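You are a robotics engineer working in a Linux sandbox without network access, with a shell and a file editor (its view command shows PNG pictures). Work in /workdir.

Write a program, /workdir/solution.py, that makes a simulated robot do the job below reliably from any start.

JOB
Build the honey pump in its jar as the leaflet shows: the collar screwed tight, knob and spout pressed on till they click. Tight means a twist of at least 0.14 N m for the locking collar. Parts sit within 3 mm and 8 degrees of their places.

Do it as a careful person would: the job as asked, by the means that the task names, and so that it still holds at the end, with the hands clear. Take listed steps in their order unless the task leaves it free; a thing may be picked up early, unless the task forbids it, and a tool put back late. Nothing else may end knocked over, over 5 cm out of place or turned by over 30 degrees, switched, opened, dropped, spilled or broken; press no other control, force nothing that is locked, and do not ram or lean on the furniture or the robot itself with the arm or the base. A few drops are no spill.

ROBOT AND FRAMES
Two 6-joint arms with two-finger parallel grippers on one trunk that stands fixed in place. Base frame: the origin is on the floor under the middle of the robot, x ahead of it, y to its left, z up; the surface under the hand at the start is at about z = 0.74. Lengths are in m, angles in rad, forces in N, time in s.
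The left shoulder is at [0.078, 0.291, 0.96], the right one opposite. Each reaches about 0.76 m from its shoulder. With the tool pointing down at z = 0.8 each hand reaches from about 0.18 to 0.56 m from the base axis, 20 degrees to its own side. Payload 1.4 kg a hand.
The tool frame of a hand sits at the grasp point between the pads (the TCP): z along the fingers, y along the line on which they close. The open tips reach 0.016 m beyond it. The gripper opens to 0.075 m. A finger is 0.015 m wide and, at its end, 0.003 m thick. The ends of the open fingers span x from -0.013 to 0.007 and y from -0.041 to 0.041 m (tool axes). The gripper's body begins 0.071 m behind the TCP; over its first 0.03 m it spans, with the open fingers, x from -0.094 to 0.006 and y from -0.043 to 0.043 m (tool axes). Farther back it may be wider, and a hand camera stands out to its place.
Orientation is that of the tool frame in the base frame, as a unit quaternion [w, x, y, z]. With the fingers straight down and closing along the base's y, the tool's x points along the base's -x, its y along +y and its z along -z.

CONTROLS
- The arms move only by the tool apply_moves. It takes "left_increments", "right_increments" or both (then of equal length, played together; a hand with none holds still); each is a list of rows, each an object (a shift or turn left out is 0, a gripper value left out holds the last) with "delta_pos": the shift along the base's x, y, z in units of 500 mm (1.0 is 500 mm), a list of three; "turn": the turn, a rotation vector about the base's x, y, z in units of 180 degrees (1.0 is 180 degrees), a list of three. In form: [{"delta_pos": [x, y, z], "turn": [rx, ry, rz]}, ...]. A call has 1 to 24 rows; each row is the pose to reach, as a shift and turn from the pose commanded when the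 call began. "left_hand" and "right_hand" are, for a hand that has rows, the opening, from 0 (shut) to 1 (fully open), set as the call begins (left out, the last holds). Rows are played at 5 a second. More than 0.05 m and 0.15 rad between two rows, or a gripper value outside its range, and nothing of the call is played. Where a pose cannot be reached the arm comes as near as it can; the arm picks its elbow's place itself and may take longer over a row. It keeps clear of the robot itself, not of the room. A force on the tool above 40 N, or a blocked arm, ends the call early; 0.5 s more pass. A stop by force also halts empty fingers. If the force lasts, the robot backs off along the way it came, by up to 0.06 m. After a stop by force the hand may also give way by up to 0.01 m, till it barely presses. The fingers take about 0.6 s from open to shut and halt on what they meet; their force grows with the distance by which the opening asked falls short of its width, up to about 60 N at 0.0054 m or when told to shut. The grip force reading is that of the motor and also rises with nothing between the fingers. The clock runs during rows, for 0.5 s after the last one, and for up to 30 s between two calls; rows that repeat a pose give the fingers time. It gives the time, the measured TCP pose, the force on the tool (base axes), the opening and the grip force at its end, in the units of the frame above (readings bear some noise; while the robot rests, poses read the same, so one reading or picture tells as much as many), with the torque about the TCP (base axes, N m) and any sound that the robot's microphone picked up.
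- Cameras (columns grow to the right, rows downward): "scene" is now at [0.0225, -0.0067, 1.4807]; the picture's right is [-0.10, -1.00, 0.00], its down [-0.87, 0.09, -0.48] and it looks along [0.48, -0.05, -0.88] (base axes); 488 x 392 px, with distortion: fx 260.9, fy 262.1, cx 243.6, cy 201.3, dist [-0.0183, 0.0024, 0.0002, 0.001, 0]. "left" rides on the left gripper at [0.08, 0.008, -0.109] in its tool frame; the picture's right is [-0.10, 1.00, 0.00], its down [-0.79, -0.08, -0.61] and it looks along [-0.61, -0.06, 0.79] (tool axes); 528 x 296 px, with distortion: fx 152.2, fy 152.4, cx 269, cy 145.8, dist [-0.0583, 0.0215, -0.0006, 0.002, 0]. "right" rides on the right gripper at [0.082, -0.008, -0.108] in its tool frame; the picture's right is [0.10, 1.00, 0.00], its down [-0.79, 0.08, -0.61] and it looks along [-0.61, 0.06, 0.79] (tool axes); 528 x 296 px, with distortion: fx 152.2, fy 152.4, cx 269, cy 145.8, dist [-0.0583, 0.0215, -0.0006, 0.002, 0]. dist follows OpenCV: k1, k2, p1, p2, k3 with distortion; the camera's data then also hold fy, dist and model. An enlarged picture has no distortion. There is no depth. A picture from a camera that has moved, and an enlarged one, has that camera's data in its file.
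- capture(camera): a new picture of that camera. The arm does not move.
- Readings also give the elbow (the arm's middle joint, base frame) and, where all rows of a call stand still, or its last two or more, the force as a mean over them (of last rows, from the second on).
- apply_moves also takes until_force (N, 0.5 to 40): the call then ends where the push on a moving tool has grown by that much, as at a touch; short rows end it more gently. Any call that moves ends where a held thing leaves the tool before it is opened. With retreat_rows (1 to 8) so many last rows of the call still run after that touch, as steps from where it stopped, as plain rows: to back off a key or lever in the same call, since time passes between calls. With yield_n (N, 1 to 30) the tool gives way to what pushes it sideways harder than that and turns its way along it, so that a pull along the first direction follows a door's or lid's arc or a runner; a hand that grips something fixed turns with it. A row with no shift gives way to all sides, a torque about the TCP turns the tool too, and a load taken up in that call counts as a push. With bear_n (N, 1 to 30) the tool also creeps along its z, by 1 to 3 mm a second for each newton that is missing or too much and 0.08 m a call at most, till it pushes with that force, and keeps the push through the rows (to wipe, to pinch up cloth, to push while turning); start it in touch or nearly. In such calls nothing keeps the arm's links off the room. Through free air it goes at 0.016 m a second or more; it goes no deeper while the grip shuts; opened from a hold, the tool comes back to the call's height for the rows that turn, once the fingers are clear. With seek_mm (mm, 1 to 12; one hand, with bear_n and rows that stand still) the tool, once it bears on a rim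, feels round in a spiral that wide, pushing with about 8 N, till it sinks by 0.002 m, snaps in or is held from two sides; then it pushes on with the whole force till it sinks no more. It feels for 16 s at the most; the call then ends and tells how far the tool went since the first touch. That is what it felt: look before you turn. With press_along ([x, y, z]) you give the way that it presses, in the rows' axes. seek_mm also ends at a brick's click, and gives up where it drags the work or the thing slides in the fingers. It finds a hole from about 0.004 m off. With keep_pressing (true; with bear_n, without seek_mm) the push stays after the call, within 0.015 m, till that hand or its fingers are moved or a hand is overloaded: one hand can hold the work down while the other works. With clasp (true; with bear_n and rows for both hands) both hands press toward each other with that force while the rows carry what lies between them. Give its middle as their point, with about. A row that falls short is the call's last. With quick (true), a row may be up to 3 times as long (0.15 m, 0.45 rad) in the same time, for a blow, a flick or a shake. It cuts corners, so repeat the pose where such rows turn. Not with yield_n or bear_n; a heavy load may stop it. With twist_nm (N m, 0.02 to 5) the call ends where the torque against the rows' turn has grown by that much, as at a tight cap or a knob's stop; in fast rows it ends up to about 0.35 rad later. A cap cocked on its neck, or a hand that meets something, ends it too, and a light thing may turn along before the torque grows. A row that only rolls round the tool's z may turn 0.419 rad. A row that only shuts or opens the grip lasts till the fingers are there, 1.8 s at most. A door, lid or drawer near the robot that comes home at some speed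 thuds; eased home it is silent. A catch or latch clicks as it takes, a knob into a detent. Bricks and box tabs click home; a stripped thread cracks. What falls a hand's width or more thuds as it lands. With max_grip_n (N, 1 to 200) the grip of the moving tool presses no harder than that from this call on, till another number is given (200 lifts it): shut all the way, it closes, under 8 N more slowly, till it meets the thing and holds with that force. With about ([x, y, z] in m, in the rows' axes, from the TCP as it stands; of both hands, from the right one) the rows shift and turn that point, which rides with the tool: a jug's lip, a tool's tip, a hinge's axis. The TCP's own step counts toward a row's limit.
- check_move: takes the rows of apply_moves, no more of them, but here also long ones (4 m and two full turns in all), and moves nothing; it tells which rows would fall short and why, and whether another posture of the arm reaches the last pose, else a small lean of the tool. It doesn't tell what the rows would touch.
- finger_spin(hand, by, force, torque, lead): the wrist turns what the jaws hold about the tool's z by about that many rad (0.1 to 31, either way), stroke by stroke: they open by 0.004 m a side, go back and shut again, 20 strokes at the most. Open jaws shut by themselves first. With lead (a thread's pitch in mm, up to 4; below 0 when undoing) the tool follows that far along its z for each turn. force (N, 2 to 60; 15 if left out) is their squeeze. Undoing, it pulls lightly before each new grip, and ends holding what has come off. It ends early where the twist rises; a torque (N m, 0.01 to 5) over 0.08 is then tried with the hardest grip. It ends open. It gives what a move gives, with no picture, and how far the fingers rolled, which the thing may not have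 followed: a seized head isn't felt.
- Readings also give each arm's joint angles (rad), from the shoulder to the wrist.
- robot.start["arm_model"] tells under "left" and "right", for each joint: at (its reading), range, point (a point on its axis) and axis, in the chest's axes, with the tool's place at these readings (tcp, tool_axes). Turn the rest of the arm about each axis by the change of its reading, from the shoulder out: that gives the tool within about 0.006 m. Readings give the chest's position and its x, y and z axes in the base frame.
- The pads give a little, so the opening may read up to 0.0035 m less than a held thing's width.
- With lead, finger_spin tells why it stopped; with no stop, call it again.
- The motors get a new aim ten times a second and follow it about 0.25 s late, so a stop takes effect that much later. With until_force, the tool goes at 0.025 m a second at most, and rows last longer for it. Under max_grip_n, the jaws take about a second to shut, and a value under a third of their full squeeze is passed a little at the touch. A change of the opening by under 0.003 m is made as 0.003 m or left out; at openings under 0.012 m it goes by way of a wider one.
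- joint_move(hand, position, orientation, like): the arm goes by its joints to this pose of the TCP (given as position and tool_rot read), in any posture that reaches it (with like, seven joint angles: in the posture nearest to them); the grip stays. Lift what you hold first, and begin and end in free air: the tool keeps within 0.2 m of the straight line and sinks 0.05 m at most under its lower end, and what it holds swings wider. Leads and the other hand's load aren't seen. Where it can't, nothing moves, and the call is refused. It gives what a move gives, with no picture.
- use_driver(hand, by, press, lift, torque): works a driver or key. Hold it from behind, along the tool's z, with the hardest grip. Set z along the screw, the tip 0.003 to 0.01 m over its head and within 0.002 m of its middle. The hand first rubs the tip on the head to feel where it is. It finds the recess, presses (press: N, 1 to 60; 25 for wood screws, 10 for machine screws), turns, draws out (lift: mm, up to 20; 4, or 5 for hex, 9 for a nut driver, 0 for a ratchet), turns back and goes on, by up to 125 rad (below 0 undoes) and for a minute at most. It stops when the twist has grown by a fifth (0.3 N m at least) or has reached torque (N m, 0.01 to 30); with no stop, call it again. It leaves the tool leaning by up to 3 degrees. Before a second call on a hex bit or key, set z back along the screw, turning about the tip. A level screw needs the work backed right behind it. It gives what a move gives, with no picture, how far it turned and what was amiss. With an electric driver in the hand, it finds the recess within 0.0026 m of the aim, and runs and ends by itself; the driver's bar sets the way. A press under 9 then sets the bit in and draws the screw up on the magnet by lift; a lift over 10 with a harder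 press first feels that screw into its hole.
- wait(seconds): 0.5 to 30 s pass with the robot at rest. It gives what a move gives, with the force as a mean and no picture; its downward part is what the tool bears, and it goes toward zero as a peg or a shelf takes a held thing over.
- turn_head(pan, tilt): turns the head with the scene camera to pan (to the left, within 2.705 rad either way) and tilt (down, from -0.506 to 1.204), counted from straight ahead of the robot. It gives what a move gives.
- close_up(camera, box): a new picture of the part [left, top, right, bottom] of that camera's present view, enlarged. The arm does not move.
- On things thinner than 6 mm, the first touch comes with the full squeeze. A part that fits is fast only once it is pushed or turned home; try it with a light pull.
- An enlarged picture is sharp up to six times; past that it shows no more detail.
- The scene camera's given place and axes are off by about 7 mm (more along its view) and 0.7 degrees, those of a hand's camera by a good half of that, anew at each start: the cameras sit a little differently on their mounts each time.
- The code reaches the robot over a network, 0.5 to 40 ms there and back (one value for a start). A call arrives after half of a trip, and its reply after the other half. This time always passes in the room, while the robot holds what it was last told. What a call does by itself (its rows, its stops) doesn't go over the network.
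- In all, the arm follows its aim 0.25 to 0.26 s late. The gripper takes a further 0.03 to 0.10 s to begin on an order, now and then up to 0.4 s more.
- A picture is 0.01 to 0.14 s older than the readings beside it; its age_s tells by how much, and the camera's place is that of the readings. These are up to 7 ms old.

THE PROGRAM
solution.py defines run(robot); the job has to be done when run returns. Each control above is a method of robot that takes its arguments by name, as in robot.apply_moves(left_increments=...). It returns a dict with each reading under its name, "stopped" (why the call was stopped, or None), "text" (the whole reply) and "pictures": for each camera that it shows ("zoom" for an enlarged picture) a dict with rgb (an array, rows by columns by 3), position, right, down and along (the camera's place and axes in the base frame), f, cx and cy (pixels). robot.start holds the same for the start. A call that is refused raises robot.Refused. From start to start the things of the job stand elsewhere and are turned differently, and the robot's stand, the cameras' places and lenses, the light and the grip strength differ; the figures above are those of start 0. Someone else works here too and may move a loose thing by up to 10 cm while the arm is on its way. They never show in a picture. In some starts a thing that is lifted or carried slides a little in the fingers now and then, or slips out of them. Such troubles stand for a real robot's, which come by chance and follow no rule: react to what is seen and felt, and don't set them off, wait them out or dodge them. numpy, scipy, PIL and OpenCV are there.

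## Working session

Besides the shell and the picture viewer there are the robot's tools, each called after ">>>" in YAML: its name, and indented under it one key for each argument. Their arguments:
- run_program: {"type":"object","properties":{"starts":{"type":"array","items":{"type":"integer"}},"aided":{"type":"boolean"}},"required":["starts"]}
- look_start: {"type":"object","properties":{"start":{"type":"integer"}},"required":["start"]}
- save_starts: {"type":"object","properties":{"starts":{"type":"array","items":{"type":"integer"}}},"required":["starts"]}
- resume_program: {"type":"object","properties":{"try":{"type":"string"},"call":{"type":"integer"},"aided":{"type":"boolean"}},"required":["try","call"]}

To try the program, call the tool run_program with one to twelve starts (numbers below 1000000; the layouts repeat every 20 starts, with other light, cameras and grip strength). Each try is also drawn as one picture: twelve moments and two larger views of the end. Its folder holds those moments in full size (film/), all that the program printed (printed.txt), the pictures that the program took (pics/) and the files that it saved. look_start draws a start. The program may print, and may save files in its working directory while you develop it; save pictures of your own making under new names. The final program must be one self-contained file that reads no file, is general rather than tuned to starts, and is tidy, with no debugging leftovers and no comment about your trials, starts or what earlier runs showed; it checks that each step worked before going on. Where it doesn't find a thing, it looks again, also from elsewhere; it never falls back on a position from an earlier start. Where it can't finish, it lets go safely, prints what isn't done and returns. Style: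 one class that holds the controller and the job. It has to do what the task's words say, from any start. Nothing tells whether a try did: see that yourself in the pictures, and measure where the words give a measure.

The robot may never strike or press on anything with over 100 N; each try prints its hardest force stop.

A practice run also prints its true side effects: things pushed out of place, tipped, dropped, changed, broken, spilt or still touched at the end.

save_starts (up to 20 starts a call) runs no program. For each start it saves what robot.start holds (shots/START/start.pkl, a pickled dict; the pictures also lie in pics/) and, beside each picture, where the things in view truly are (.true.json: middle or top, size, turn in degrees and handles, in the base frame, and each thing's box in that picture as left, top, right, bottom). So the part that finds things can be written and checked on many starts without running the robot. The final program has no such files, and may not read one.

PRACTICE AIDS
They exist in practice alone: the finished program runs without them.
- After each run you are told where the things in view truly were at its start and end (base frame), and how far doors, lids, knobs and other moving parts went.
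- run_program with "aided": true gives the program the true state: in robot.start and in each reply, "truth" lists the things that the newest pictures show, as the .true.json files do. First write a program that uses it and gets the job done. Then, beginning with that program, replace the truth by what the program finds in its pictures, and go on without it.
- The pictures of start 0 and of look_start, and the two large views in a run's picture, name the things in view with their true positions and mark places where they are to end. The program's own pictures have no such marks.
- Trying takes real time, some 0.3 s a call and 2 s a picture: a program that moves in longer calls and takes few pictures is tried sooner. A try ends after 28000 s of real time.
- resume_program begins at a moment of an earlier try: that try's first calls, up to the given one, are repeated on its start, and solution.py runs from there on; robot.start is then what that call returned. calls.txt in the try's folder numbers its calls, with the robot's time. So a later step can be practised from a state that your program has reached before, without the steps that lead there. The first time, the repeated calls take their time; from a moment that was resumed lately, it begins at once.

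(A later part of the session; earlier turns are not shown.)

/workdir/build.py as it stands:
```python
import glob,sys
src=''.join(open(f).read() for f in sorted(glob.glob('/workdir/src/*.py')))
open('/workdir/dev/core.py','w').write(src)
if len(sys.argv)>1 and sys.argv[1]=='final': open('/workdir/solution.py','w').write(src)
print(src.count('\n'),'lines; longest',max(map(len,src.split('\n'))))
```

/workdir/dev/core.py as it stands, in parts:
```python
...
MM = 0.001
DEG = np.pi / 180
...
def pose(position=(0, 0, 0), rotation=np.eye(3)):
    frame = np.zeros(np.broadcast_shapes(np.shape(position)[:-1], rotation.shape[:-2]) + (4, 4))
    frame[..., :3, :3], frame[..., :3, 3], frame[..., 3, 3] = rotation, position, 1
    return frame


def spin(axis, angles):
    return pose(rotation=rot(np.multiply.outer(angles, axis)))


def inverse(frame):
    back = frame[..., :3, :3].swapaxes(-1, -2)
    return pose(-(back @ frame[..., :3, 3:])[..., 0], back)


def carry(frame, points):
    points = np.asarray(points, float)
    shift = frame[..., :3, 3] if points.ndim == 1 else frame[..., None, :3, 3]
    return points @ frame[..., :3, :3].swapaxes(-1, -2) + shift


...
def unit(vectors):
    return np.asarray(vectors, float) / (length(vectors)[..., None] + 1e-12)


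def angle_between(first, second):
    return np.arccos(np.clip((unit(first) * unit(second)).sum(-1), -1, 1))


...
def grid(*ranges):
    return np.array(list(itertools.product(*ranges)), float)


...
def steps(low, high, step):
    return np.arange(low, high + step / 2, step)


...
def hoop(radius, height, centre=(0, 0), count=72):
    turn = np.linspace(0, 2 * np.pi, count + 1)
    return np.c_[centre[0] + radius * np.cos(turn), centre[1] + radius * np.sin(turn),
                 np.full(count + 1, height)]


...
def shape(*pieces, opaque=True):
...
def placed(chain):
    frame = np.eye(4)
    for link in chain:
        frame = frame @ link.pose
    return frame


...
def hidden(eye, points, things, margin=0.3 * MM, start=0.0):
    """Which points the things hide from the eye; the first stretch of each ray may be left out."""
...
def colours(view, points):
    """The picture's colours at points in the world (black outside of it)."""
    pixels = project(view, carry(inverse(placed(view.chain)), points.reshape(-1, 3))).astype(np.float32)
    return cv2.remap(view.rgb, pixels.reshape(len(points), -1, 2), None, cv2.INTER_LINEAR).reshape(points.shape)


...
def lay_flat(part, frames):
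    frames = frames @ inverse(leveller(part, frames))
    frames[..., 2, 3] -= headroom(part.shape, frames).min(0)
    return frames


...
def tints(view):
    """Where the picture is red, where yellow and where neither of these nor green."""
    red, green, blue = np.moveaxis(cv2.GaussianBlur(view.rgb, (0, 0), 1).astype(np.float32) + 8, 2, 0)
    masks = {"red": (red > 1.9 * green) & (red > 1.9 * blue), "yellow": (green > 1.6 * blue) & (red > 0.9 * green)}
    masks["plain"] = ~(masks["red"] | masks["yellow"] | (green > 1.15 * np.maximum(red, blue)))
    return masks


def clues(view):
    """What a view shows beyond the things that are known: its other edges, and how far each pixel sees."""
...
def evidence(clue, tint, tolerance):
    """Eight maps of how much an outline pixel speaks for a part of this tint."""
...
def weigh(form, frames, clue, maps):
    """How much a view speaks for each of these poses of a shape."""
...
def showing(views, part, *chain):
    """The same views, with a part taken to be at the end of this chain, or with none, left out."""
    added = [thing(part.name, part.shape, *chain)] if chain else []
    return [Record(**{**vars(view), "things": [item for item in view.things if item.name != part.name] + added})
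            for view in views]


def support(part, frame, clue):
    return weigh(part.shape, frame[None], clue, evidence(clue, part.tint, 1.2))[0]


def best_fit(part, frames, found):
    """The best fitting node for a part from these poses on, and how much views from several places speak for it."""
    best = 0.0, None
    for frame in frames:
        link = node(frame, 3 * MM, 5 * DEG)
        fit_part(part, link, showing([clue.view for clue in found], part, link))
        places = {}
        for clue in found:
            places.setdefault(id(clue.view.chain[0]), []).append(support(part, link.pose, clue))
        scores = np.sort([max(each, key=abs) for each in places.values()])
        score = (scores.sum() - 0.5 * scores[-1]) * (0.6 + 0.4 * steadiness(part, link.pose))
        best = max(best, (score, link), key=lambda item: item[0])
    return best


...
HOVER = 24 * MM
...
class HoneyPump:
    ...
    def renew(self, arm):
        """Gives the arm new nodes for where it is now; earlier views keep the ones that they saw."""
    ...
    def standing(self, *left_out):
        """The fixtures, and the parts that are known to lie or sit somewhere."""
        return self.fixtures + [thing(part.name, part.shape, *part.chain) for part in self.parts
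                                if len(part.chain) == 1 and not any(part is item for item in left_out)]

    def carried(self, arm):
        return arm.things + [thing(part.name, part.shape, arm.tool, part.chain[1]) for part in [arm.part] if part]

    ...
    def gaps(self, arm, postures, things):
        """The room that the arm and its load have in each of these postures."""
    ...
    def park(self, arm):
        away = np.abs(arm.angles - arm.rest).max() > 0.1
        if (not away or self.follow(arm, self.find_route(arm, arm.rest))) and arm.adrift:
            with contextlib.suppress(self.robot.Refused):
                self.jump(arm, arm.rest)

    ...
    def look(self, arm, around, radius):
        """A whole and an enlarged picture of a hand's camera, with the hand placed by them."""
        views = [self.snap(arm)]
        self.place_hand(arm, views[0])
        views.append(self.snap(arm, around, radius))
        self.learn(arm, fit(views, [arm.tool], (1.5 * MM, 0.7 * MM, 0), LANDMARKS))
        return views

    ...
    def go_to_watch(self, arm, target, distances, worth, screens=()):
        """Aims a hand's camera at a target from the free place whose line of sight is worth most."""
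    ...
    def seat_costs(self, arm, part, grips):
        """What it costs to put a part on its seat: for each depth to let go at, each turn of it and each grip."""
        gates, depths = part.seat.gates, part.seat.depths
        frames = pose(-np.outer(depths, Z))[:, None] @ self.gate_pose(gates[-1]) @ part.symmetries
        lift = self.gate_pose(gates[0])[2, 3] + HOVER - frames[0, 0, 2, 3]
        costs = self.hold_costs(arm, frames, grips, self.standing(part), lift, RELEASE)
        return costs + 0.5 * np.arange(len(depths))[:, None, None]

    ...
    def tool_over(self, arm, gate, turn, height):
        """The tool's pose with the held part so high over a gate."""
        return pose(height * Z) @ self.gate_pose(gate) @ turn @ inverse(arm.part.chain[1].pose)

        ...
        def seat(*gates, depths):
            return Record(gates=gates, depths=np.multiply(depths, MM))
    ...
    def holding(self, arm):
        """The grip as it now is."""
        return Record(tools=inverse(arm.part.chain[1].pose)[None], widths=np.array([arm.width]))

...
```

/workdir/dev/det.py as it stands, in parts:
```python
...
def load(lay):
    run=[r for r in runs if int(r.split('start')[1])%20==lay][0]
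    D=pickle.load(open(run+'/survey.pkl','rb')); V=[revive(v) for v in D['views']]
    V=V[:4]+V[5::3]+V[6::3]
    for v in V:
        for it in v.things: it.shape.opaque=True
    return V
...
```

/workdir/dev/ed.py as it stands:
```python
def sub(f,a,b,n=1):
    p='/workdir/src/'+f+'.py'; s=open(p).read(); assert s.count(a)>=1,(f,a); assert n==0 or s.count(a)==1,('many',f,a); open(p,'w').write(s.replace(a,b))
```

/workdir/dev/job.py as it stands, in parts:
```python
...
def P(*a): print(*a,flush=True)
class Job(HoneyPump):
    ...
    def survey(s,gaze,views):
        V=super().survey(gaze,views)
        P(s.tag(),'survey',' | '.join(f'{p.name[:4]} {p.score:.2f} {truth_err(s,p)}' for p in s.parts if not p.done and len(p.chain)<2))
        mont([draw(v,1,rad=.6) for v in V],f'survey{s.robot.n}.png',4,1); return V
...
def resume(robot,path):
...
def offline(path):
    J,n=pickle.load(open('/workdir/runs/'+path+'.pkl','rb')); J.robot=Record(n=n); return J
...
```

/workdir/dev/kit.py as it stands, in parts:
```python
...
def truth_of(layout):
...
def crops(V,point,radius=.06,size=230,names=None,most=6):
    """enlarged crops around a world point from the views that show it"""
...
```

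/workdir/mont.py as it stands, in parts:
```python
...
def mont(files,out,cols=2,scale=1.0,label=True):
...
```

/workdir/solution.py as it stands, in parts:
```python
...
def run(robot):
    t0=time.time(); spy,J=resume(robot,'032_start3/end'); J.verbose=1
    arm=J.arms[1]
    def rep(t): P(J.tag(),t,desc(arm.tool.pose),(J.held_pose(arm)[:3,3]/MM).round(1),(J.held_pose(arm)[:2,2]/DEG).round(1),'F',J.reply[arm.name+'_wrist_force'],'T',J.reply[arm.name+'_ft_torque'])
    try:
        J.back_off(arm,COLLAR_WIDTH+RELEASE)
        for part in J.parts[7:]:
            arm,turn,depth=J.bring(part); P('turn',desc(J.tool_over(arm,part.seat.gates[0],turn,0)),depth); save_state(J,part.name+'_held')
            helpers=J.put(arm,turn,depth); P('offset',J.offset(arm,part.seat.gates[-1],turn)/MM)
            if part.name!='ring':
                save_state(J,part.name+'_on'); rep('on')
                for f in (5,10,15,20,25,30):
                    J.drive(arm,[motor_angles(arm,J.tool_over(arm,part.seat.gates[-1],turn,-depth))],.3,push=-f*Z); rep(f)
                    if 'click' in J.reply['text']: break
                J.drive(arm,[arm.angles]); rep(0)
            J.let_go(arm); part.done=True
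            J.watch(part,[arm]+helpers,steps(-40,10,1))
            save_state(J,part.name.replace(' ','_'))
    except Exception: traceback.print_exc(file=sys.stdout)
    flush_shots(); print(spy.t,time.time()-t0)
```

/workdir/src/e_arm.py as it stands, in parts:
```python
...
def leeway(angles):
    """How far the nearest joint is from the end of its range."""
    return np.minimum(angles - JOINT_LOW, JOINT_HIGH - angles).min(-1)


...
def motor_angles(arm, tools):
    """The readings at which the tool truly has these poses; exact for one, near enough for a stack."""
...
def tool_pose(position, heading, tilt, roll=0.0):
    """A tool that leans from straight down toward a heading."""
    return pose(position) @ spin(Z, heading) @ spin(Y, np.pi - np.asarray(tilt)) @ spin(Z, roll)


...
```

View /tmp/v.png

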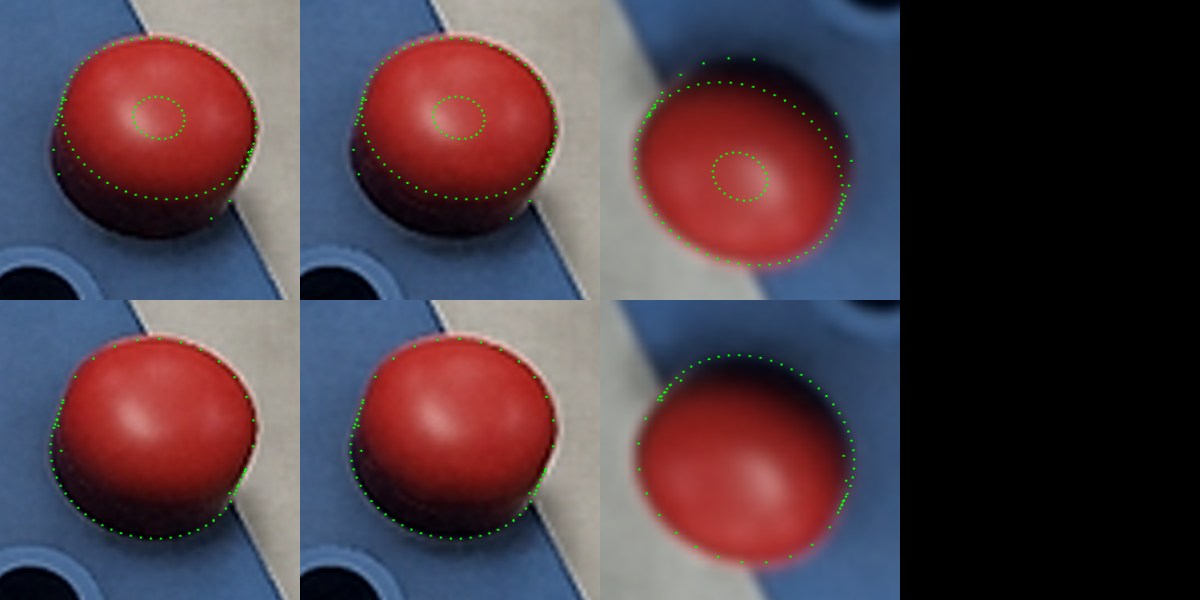

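```bash
cd /workdir; cat dev/det.py; ls runs/019_start14; python3 - <<'E'
import sys; sys.path.insert(0,'/workdir/dev')
from job import *
rows=[]
for run,L in ('019_start14',14),('018_start7',7),('019_start55',15):
    D=pickle.load(open(f'runs/{run}/survey.pkl','rb')); T=truth_of(L); o=np.array(T['jar']['centre'])*(1,1,0)+(0,0,.754)
    V=D['views']; 
    for v in V: v.things=[]
    rows+=crops(V,np.array(T['knob']['centre'])-o,.03,220,['knob'],5)
mont(rows,'/tmp/v.png',5,1)
E
```

```text
import sys; sys.path.insert(0,'/workdir/dev')
from job import *
runs=sorted(glob.glob('runs/018_*')+glob.glob('runs/019_*'),key=lambda r:int(r.split('start')[1])%20)
sel=[int(a) for a in sys.argv[1:]]
J=HoneyPump.__new__(HoneyPump); J.parts=kit_parts()
def load(lay):
    run=[r for r in runs if int(r.split('start')[1])%20==lay][0]
    D=pickle.load(open(run+'/survey.pkl','rb')); V=[revive(v) for v in D['views']]
    V=V[:4]+V[5::3]+V[6::3]
    for v in V:
        for it in v.things: it.shape.opaque=True
    return V
if __name__=='__main__':
  G=[p.guesses for p in J.parts]
  for lay in sel:
    V=load(lay); J.layout=lay; J.chance=np.random.default_rng(0); t0=time.time()
    for p,g in zip(J.parts,G): p.chain=(); p.guesses=g
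    J.look_over=lambda g: V
    found=[clues(v) for v in V]; tee=[best_fit(J.parts[1],[g],found)[0] for g in G[1]]
    W=J.survey(0,[])
    print(lay,'tees %.2f %.2f'%tuple(tee),' | '.join(f'{p.name[:4]} {p.score:.2f} {truth_err(J,p) or (placed(p.chain)[:3,3]/MM).round() if p.chain else "-"}' for p in J.parts),'%.0fs'%(time.time()-t0),flush=True)
calls.txt
film
film.png
pics
printed.txt
solution.py
survey.pkl
tape.pkl
views.png
```

View /tmp/v.png

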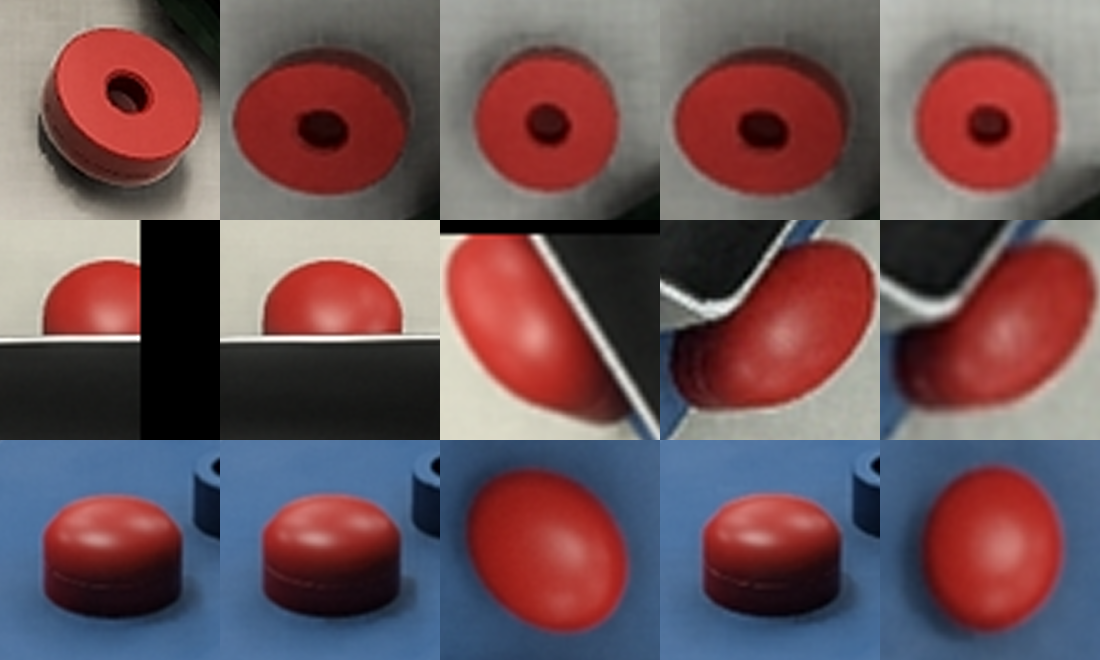

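```bash
cd /workdir; python3 - <<'E'
import sys; sys.path.insert(0,'dev')
from ed import sub
sub('d_wfind','''    masks["plain"] = ~(masks["red"] | masks["yellow"] | (green > 1.15 * np.maximum(red, blue)))
    return masks
''','''    masks["plain"] = ~(masks["red"] | masks["yellow"] | (green > 1.15 * np.maximum(red, blue)))
    masks["red"] |= (cv2.dilate(np.uint8(masks["red"]), np.ones((25, 25))) > 0) & (red + green + blue < 150)
    return masks
''')
sub('d_wfind','''def support(part, frame, clue):
    return weigh(part.shape, frame[None], clue, evidence(clue, part.tint, 1.2))[0]
''','''def support(part, frame, clue):
    """How much a view speaks for a pose of a part. A knob that is seen from below has to show its dark hole."""
    score = weigh(part.shape, frame[None], clue, evidence(clue, part.tint, 1.2))[0]
    if part.name == "knob" and score > 0 and unit(carry(inverse(clue.back @ frame), (0, 0, 0)))[2] < -0.3:
        hole, face = colours(clue.view, carry(frame, np.array([hoop(2.5, 0), hoop(12, 0)]) * MM))[..., 0].mean(1)
        return score * (1 if hole < 0.75 * face else 0.2)
    return score
''')
sub('d_wfind','''    best = 0.0, None
    for frame in frames:
''','''    best = 0.0, None
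    if part.name == "knob" and len(frames):
        frames = [*frames, lay_flat(part, pose(carry(frames[0], part.shape.middle)))]
    for frame in frames:
''')
E
python3 build.py; python3 - <<'E'
import sys; sys.path.insert(0,'/workdir/dev')
from job import *
J=offline('034_start3/ring'); part=J.kit.knob; V=showing(part.views,part); found=[clues(v) for v in V]
F0=placed(part.chain); print(best_fit(part,[F0],found)[1].pose[:3,2:].T)
for F in F0,pose((-.0472,-.2575,0)): print(np.round([support(part,F,f) for f in found],2))
J=offline('034_start3/ring_held'); L,R=J.arms; part=J.kit.ring
c=J.seat_costs(R,part,J.holding(R))[...,0]; d,t=np.unravel_index(c.argmin(),c.shape); g=part.seat.gates[0]
R.angles=motor_angles(R,J.tool_over(R,g,part.symmetries[t],HOVER)); J.renew(R); print(R.angles)
target=carry(placed(g.host.chain),g.point); arm=L
heading, slope, distance, roll = grid(steps(-165, 180, 15) * DEG, steps(0, 70, 10) * DEG, (.24,.28,.33,.4),steps(-90, 90, 30) * DEG).T
sights = tool_pose(target, heading, slope, roll) @ pose(-np.outer(distance, Z))
tools = sights @ spin(Y, 15 * DEG) @ pose(-arm.mount.pose[:3, 3]); q=motor_angles(arm,tools)
u=np.flatnonzero((leeway(q)>.05)&(tools[:,2,3]>.12)); print(len(u))
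u=u[~hidden(target,sights[u,:3,3],R.things,start=10*MM)]; print(len(u))
g=J.gaps(arm,q[u],J.standing()+J.carried(R)); print(np.percentile(g,[10,50,90,100]))
E
```

```text
1675 lines; longest 127
[[-0.     -0.      1.    ]
 [-0.0472 -0.2575  0.    ]]
[0.14 0.   0.14 0.   0.   0.   0.12 0.  ]
[0.77 0.   0.75 0.   0.   0.   0.68 0.  ]
[0.2579 0.5918 1.3372 1.2762 0.5866 1.5142]
657
653
[-0.017   0.0242  0.0257  0.0259]
```

```bash
cd /workdir; python3 - <<'E'
import sys; sys.path.insert(0,'dev')
from ed import sub
sub('e_arm','1: ([(0, 0, 0), (0, 0, 264)], 42)','1: ([(0, 0, 70), (0, 0, 264)], 42)')
E
python3 build.py; sed -i "s#'032_start3/end'#'034_start3/ring'#; s/J.parts\[7:\]/J.parts[8:]/; /J.back_off/d" solution.py
```

```text
1675 lines; longest 127
```

>>> resume_program:
  try: "034_start3"
  call: 491

```text
start 3: the program ran to its end; ended at 770 s after 84 calls; force stops 0; side effects: none; picture: runs/035_start3/film.png
truly, at the start (base frame, m): pump body middle [0.421, 0.097, 0.81], turned -10.0 degrees; valve ball middle [0.29, 0.12, 0.768], turned -90.0 degrees; valve ball middle [0.29, 0.03, 0.768], turned -90.0 degrees; pump spring middle [0.538, 0.128, 0.767], turned -32.0 degrees; pump plunger middle [0.451, 0.179, 0.796], turned -64.0 degrees; jar lid middle [0.492, -0.3, 0.768], turned 6.0 degrees; portion ring middle [0.336, -0.082, 0.759], turned -25.0 degrees; locking collar middle [0.228, -0.26, 0.761], turned -5.0 degrees; pump knob middle [0.367, -0.341, 0.766], turned 110.0 degrees; pump spout middle [0.238, -0.356, 0.752], turned -119.0 degrees; honey jar middle [0.415, -0.085, 0.799], turned -90.0 degrees; pump board middle [0.385, -0.085, 0.77], turned -90.0 degrees; green staff t-shirt middle [0.4, -0.505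, 0.784], its own corners (two of the hem, then the upper outer ends) [[0.304, -0.523, 0.742], [0.415, -0.489, 0.741], [0.306, -0.603, 0.749], [0.324, -0.443, 0.741]], the middle of its top edge [0.506, -0.535, 0.746], 12% lying open
truly, at the end (base frame, m): pump body middle [0.415, -0.085, 0.814], turned -92.0 degrees; pump plunger middle [0.416, -0.065, 0.879], turned -77.0 degrees; jar lid middle [0.415, -0.084, 0.858], turned -90.0 degrees; portion ring middle [0.416, -0.065, 0.88], turned 127.0 degrees; locking collar middle [0.415, -0.065, 0.861], turned -77.0 degrees; pump knob middle [0.416, -0.065, 0.924], turned -178.0 degrees; pump spout middle [0.492, -0.281, 0.766], turned 171.0 degrees; honey jar middle [0.415, -0.085, 0.799], turned -90.0 degrees; pump board middle [0.385, -0.085, 0.77], turned -90.0 degrees; pump leaflet middle [0.72, -0.209, 0.873], turned -80.0 degrees; green staff t-shirt middle [0.4, -0.505, 0.784], its own corners (two of the hem, then the upper outer ends) [[0.304, -0.523, 0.742], [0.415, -0.489, 0.741], [0.306, -0.603, 0.749], [0.324, -0.443, 0.741]], the middle of its top edge [0.506, -0.535, 0.746], 12% lying open
0.4 -0.2] F [-1.7, -1.6, 21.7] T [0.0, 0.04, 0.04]
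[543] 25 tilt 21 head 30 [ -3.   18.1 150.2] [1.3 0.4] F [-1.0, -1.4, 25.0] T [0.0, 0.06, 0.01]
[544] 30 tilt 21 head 30 [ -3.3  17.  149.5] [1.5 0.5] F [-1.2, -0.6, 29.2] T [0.03, 0.03, -0.01]
[545] 0 tilt 23 head 31 [  1.1  19.4 158.7] [ 0.3 -0.8] F [-1.2, -0.8, 3.4] T [0.02, -0.07, 0.02]
[546]   fingers 45.7 -> 45.8  0N 
[552] watch knob [  1.   20.2 159.1] [ 0.1 -1.9] [0.83 0.77 0.72]
== state knob at call 552
[555] confirm spout right 0.16 1.6/0 [ 0.3  0.2 -0.7  0.   0.   0. ]
[555] plan spout right [9.86 1.95] w 25.0 tilt 21 head 107
[556]   fingers 39.0 -> 38.7  0N 
[560] confirm spout right 0.13 1.8/0 [ 0.3  0.  -0.   0.  -0.1 -0. ]
[563]   line_up 2 [-2.8 -1.  -1. ] -> [-0.7  0.1 -0.7]
[565]   line_up 1 [-1.2 -0.5 -0.4] -> [-0.4  0.4 -0.1]
[566]   fingers 0.0 -> 24.0  23N 
[567]   fingers 0.0 -> 23.5  58N 
[571] measure spout slip [ 0.5  0.7  1.   2.9 -1.4  0.5] moved [ 0.1 -0.1 -0.8] at [-199.  -242.6   43.4] [-26.6 -48.1] agree [0.67 0.61]
[574]   fingers 32.5 -> 32.6  0N 
Traceback (most recent call last):
  File "solution.py", line 9, in run
    arm,turn,depth=J.bring(part); P('turn',desc(J.tool_over(arm,part.seat.gates[0],turn,0)),depth); save_state(J,part.name+'_held')
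                   ~~~~~~~^^^^^^
  File "/workdir/dev/core.py", line 1660, in bring
    self.locate(part)
    ~~~~~~~~~~~^^^^^^
  File "/workdir/dev/core.py", line 1382, in locate
    if part.chain and self.inspect(part):
                      ~~~~~~~~~~~~^^^^^^
  File "/workdir/dev/core.py", line 1375, in inspect
    if not arm.part and self.go_to_watch(arm, middle, (0.26, 0.32, 0.4), worth, self.standing(part)):
                        ~~~~~~~~~~~~~~~~^^^^^^^^^^^^^^^^^^^^^^^^^^^^^^^^^^^^^^^^^^^^^^^^^^^^^^^^^^^^
  File "/workdir/dev/core.py", line 1304, in go_to_watch
    scores = worth(sights) - 1.5 * distance - 0.03 * length(postures - arm.angles)
             ~~~~~^^^^^^^^
  File "/workdir/dev/core.py", line 1373, in worth
    return np.minimum(angle_between(sights[:, None, :3, 2], seen).min(1), 0.6)
                      ~~~~~~~~~~~~~^^^^^^^^^^^^^^^^^^^^^^^^^^^^^^
  File "/workdir/dev/core.py", line 78, in angle_between
    return np.arccos(np.clip((unit(first) * unit(second)).sum(-1), -1, 1))
                              ~~~~~~~~~~~~^~~~~~~~~~~~~~
ValueError: operands could not be broadcast together with shapes (4032,1,3) (0,) 
{'apply_moves': [50, 119.4], 'capture': [14, 5.8], 'close_up': [20, 7.5]} 171.77639079093933
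```

```bash
cd /workdir; cut -c1-190 runs/035_start3/printed.txt | head -28
```

```text
[494] confirm knob right 0.33 0.5/0 [  0.6  -0.4  16.6 166.2 -68.7  -3.9]
[494] plan knob right [2.14 0.8 ] w 38.0 tilt 23 head -41
[495]   fingers 52.0 -> 51.9  0N 
[498] confirm knob right 0.24 0.7/0 [-0.1  0.1 -0.  -0.   0.  -0.1]
[501]   line_up 2 [-3.5  2.2 -3. ] -> [-2.2  0.1 -1.2]
[504]   line_up 2 [ 0.8 -0.9  0.4] -> [-0.1 -0.9 -0.4]
[505]   fingers 0.0 -> 37.4  8N 
[506]   fingers 0.0 -> 36.7  56N 
[510] measure knob slip [-0.   0.3 -0.   1.  -0.4 -0.4] moved [ 0.2 -0.5  0.8] at [ -49.9 -254.3   42.1] [0.1 0.4] agree [0.83 0.66]
turn tilt 22 head 33 0.012
== state knob_held at call 510
[517] measure knob slip [-0.1  0.1  0.1  0.2 -0.1 -0. ] moved [-0.4  0.8 -0.1] at [  0.7  19.8 192.6] [-0.  -0.1] agree [0.84 0.88 0.82] host [ 1.  19.6 83.3] [-0.3 -0.4 89.8]
[520]   line_up 2 [-1.8 -0.6 -1.3] -> [-0.2  0.4 -0. ]
[525] measure knob slip [ 0.1 -0.2 -0.4 -0.6  0.3  0.3] moved [ 0.1 -0.9  0.1] at [  0.2  19.  173.4] [ 0.4 -0.1] agree [0.83 0.81 0.71] host [ 0.9 19.7 84. ] [-0.3 -0.2 89.8]
[531]   line_up 6 [-0.3 -0.7 -0.6] -> [ 0.1 -0.6 -0.4]
[536] measure knob slip [-0.  -0.2  0.1 -0.7  0.   0.3] moved [0.2 0.3 0.1] at [  0.8  19.4 173.7] [ 0.5 -0.7] agree [0.84 0.79 0.67] host [ 0.8 19.4 84.1] [-0.5 -0.  89.8]
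offset [ 1.7325  0.0885 -8.8878]
== state knob_on at call 538
[538] on tilt 23 head 31 [  2.   20.  160.2] [ 0.  -0.5] F [0.2, 0.1, 4.9] T [-0.04, 0.04, 0.03]
[539] 5 tilt 23 head 31 [  1.8  20.2 159.2] [-0.  -0.4] F [-0.4, -0.7, 10.7] T [-0.01, 0.05, 0.02]
[540] 10 tilt 23 head 31 [  1.4  20.2 158.6] [ 0.1 -0.4] F [-0.5, -0.5, 14.7] T [0.0, 0.01, 0.02]
[541] !! None ['heard: snap'] 
[541] 15 tilt 22 head 31 [  0.3  19.4 157.1] [ 0.4 -0.2] F [-1.3, -1.0, 18.4] T [-0.01, 0.09, 0.02]
[542] 20 tilt 22 head 31 [ -0.5  19.4 156.3] [ 0.4 -0.2] F [-1.7, -1.6, 21.7] T [0.0, 0.04, 0.04]
[543] 25 tilt 21 head 30 [ -3.   18.1 150.2] [1.3 0.4] F [-1.0, -1.4, 25.0] T [0.0, 0.06, 0.01]
[544] 30 tilt 21 head 30 [ -3.3  17.  149.5] [1.5 0.5] F [-1.2, -0.6, 29.2] T [0.03, 0.03, -0.01]
[545] 0 tilt 23 head 31 [  1.1  19.4 158.7] [ 0.3 -0.8] F [-1.2, -0.8, 3.4] T [0.02, -0.07, 0.02]
[546]   fingers 45.7 -> 45.8  0N 
```

```bash
cd /workdir
python3 - <<'E'
import sys; sys.path.insert(0,'dev')
from ed import sub
sub('i_survey','''        seen = unit([middle - placed(view.chain)[:3, 3] for view in part.views])
''','''        seen = unit([X, *[middle - placed(view.chain)[:3, 3] for view in part.views]])
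''')
E
python3 build.py; cp solution.py dev/press_run.py
cat > solution.py <<'E'
import sys; sys.path.insert(0,'/workdir/dev')
from job import *
def run(robot):
    t0=time.time(); spy,J=resume(robot,'028_start3/second_ball'); ims=[]
    L,R=J.arms; J.park(L)
    for y in .02,-.026:
        t=np.array([0,y,.11])
        for s in 0,10,20:
            P(J.go_to_watch(R,t,(.2,.24,.3),lambda S:-5*np.abs(angle_between(S[:,:3,2],-Z)-s*DEG)))
            v=J.look(R,t,.025)[1]; P(placed(v.chain)[:3,3]); ims.append(v.rgb[:,116:412,::-1].copy())
    mont(ims+[np.clip(i.astype(int)*4,0,255).astype(np.uint8) for i in ims],'peer.png',6,1)
E
```

```text
1675 lines; longest 127
```

>>> resume_program:
  try: "028_start3"
  call: 141

```text
start 3: the program ran to its end; ended at 171 s after 19 calls; force stops 0; side effects: none; picture: runs/036_start3/film.png
truly, at the start (base frame, m): pump body middle [0.421, 0.097, 0.81], turned -10.0 degrees; valve ball middle [0.29, 0.12, 0.768], turned -90.0 degrees; valve ball middle [0.29, 0.03, 0.768], turned -90.0 degrees; pump spring middle [0.538, 0.128, 0.767], turned -32.0 degrees; pump plunger middle [0.451, 0.179, 0.796], turned -64.0 degrees; jar lid middle [0.492, -0.3, 0.768], turned 6.0 degrees; portion ring middle [0.336, -0.082, 0.759], turned -25.0 degrees; locking collar middle [0.228, -0.26, 0.761], turned -5.0 degrees; pump knob middle [0.367, -0.341, 0.766], turned 110.0 degrees; pump spout middle [0.238, -0.356, 0.752], turned -119.0 degrees; honey jar middle [0.415, -0.085, 0.799], turned -90.0 degrees; pump board middle [0.385, -0.085, 0.77], turned -90.0 degrees; green staff t-shirt middle [0.4, -0.505, 0.784], its own corners (two of the hem, then the upper outer ends) [[0.304, -0.523, 0.742],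 [0.415, -0.489, 0.741], [0.306, -0.603, 0.749], [0.324, -0.443, 0.741]], the middle of its top edge [0.506, -0.535, 0.746], 12% lying open
truly, at the end (base frame, m): pump body middle [0.415, -0.085, 0.814], turned -90.0 degrees; pump spring middle [0.538, 0.128, 0.767], turned -32.0 degrees; pump plunger middle [0.451, 0.179, 0.796], turned -64.0 degrees; jar lid middle [0.492, -0.3, 0.768], turned 6.0 degrees; portion ring middle [0.336, -0.082, 0.759], turned -25.0 degrees; locking collar middle [0.228, -0.26, 0.761], turned -5.0 degrees; pump knob middle [0.367, -0.341, 0.766], turned 110.0 degrees; pump spout middle [0.238, -0.356, 0.752], turned -119.0 degrees; honey jar middle [0.415, -0.085, 0.799], turned -90.0 degrees; pump board middle [0.385, -0.085, 0.77], turned -90.0 degrees; pump leaflet middle [0.72, -0.209, 0.873], turned -80.0 degrees; green staff t-shirt middle [0.4, -0.505, 0.784], its own corners (two of the hem, then the upper outer ends) [[0.304, -0.523, 0.742], [0.415, -0.489, 0.741], [0.306, -0.603, 0.749], [0.324, -0.443, 0.741]], the middle of its top edge [0.506, -0.535, 0.746], 12% lying open
True
[0.0009 0.0209 0.3097]
True
[ 0.0236 -0.0019  0.3093]
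True
[ 0.0489 -0.0281  0.2985]
True
[ 0.0018 -0.0274  0.3082]
True
[ 0.0156 -0.0545  0.3085]
True
[ 0.0332 -0.0848  0.2984]
```

View /workdir/runs/036_start3/peer.png

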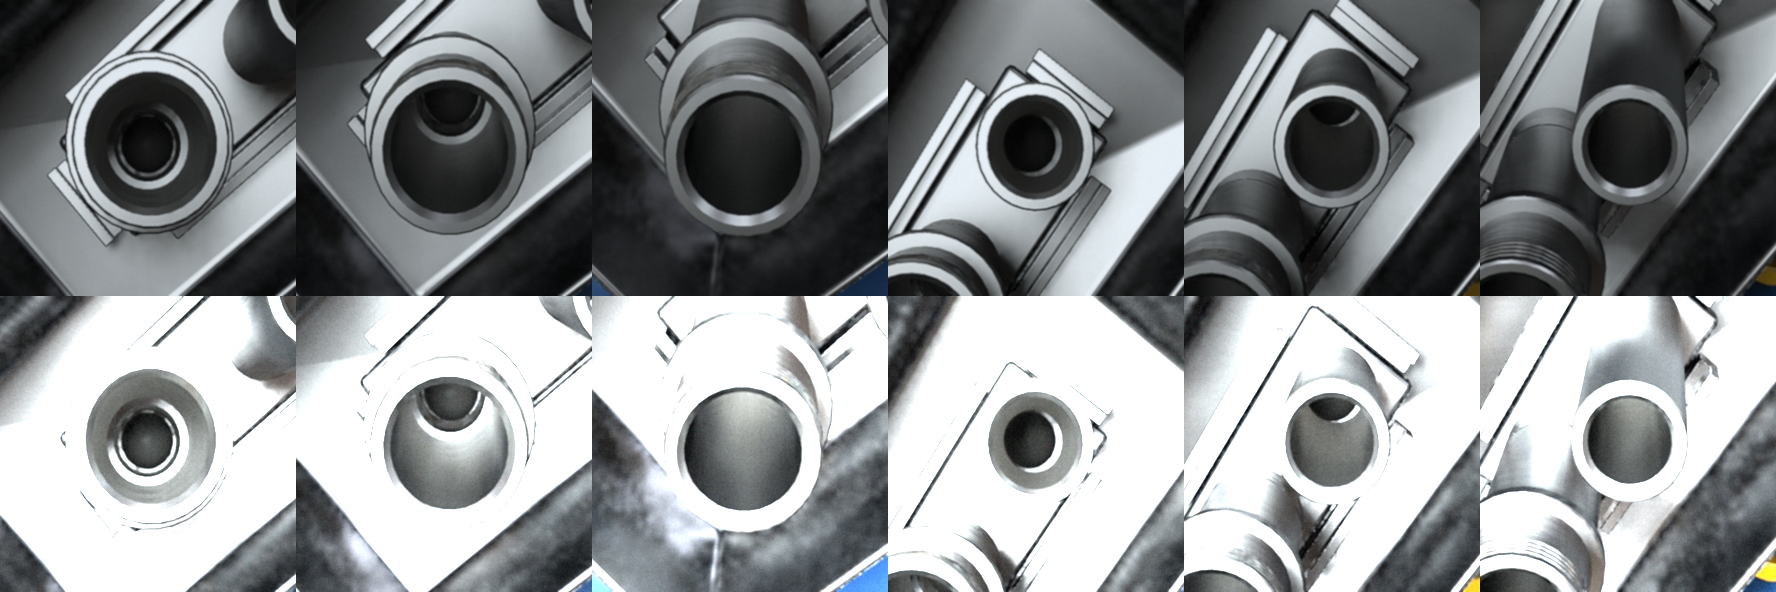

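```bash
cd /workdir; cat > solution.py <<'E'
import sys; sys.path.insert(0,'/workdir/dev')
from job import *
def run(robot):
    t0=time.time(); spy,J=resume(robot,'024_start3/body' if robot.start['time_s']<100 else '028_start3/spring'); ims=[]
    L,R=J.arms; J.park(L)
    for y in .02,-.026:
        t=np.array([0,y,.11])
        for s in 0,10:
            P(J.go_to_watch(R,t,(.2,.24,.3),lambda S:-5*np.abs(angle_between(S[:,:3,2],-Z)-s*DEG)))
            v=J.look(R,t,.025)[1]; ims.append(v.rgb[:,116:412,::-1].copy())
    mont(ims,'peer.png',4,1)
E
```

```text
(no output)
```

>>> resume_program:
  try: "028_start3"
  call: 191

```text
start 3: the program ran to its end; ended at 217 s after 13 calls; force stops 0; side effects: none; picture: runs/037_start3/film.png
truly, at the start (base frame, m): pump body middle [0.421, 0.097, 0.81], turned -10.0 degrees; valve ball middle [0.29, 0.12, 0.768], turned -90.0 degrees; valve ball middle [0.29, 0.03, 0.768], turned -90.0 degrees; pump spring middle [0.538, 0.128, 0.767], turned -32.0 degrees; pump plunger middle [0.451, 0.179, 0.796], turned -64.0 degrees; jar lid middle [0.492, -0.3, 0.768], turned 6.0 degrees; portion ring middle [0.336, -0.082, 0.759], turned -25.0 degrees; locking collar middle [0.228, -0.26, 0.761], turned -5.0 degrees; pump knob middle [0.367, -0.341, 0.766], turned 110.0 degrees; pump spout middle [0.238, -0.356, 0.752], turned -119.0 degrees; honey jar middle [0.415, -0.085, 0.799], turned -90.0 degrees; pump board middle [0.385, -0.085, 0.77], turned -90.0 degrees; green staff t-shirt middle [0.4, -0.505, 0.784], its own corners (two of the hem, then the upper outer ends) [[0.304, -0.523, 0.742], [0.415, -0.489, 0.741], [0.306, -0.603, 0.749], [0.324, -0.443, 0.741]], the middle of its top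 edge [0.506, -0.535, 0.746], 12% lying open
truly, at the end (base frame, m): pump body middle [0.415, -0.085, 0.814], turned -90.0 degrees; valve ball middle [0.416, -0.111, 0.774], turned -135.0 degrees; valve ball middle [0.415, -0.066, 0.774], turned -125.0 degrees; pump spring middle [0.415, -0.065, 0.809], turned -45.0 degrees; pump plunger middle [0.451, 0.179, 0.796], turned -64.0 degrees; jar lid middle [0.492, -0.3, 0.768], turned 6.0 degrees; portion ring middle [0.336, -0.082, 0.759], turned -25.0 degrees; locking collar middle [0.228, -0.26, 0.761], turned -5.0 degrees; pump knob middle [0.367, -0.341, 0.766], turned 110.0 degrees; pump spout middle [0.238, -0.356, 0.752], turned -119.0 degrees; honey jar middle [0.415, -0.085, 0.799], turned -90.0 degrees; pump board middle [0.385, -0.085, 0.77], turned -90.0 degrees; pump leaflet middle [0.72, -0.209, 0.873], turned -80.0 degrees; green staff t-shirt middle [0.4, -0.505, 0.784], its own corners (two of the hem, then the upper outer ends) [[0.304, -0.523, 0.742], [0.415, -0.489, 0.741], [0.306, -0.603, 0.749], [0.324, -0.443, 0.741]], the middle of its top edge [0.506, -0.535, 0.746], 12% lying open
True
True
True
True
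```

>>> resume_program:
  try: "024_start3"
  call: 68

```text
start 3: the program ran to its end; ended at 86 s after 13 calls; force stops 0; side effects: none; picture: runs/038_start3/film.png
truly, at the start (base frame, m): pump body middle [0.421, 0.097, 0.81], turned -10.0 degrees; valve ball middle [0.29, 0.12, 0.768], turned -90.0 degrees; valve ball middle [0.29, 0.03, 0.768], turned -90.0 degrees; pump spring middle [0.538, 0.128, 0.767], turned -32.0 degrees; pump plunger middle [0.451, 0.179, 0.796], turned -64.0 degrees; jar lid middle [0.492, -0.3, 0.768], turned 6.0 degrees; portion ring middle [0.336, -0.082, 0.759], turned -25.0 degrees; locking collar middle [0.228, -0.26, 0.761], turned -5.0 degrees; pump knob middle [0.367, -0.341, 0.766], turned 110.0 degrees; pump spout middle [0.238, -0.356, 0.752], turned -119.0 degrees; honey jar middle [0.415, -0.085, 0.799], turned -90.0 degrees; pump board middle [0.385, -0.085, 0.77], turned -90.0 degrees; green staff t-shirt middle [0.4, -0.505, 0.784], its own corners (two of the hem, then the upper outer ends) [[0.304, -0.523, 0.742], [0.415, -0.489, 0.741], [0.306, -0.603, 0.749], [0.324, -0.443, 0.741]], the middle of its top edge [0.506, -0.535, 0.746], 12% lying open
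truly, at the end (base frame, m): pump body middle [0.415, -0.085, 0.814], turned -90.0 degrees; valve ball middle [0.29, 0.12, 0.768], turned -90.0 degrees; pump spring middle [0.538, 0.128, 0.767], turned -32.0 degrees; pump plunger middle [0.451, 0.179, 0.796], turned -64.0 degrees; jar lid middle [0.492, -0.3, 0.768], turned 6.0 degrees; portion ring middle [0.336, -0.082, 0.759], turned -25.0 degrees; locking collar middle [0.228, -0.26, 0.761], turned -5.0 degrees; pump knob middle [0.367, -0.341, 0.766], turned 110.0 degrees; pump spout middle [0.238, -0.356, 0.752], turned -119.0 degrees; honey jar middle [0.415, -0.085, 0.799], turned -90.0 degrees; pump board middle [0.385, -0.085, 0.77], turned -90.0 degrees; pump leaflet middle [0.72, -0.209, 0.873], turned -80.0 degrees; green staff t-shirt middle [0.4, -0.505, 0.784], its own corners (two of the hem, then the upper outer ends) [[0.304, -0.523, 0.742], [0.415, -0.489, 0.741], [0.306, -0.603, 0.749], [0.324, -0.443, 0.741]], the middle of its top edge [0.506, -0.535, 0.746], 12% lying open
True
True
True
True
```

```bash
cd /workdir; python3 -c "
import cv2,numpy as np
cv2.imwrite('/tmp/v.png',np.vstack([cv2.imread(f'runs/{r}_start3/peer.png') for r in ('038','037')]))"
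```

```text
(no output)
```

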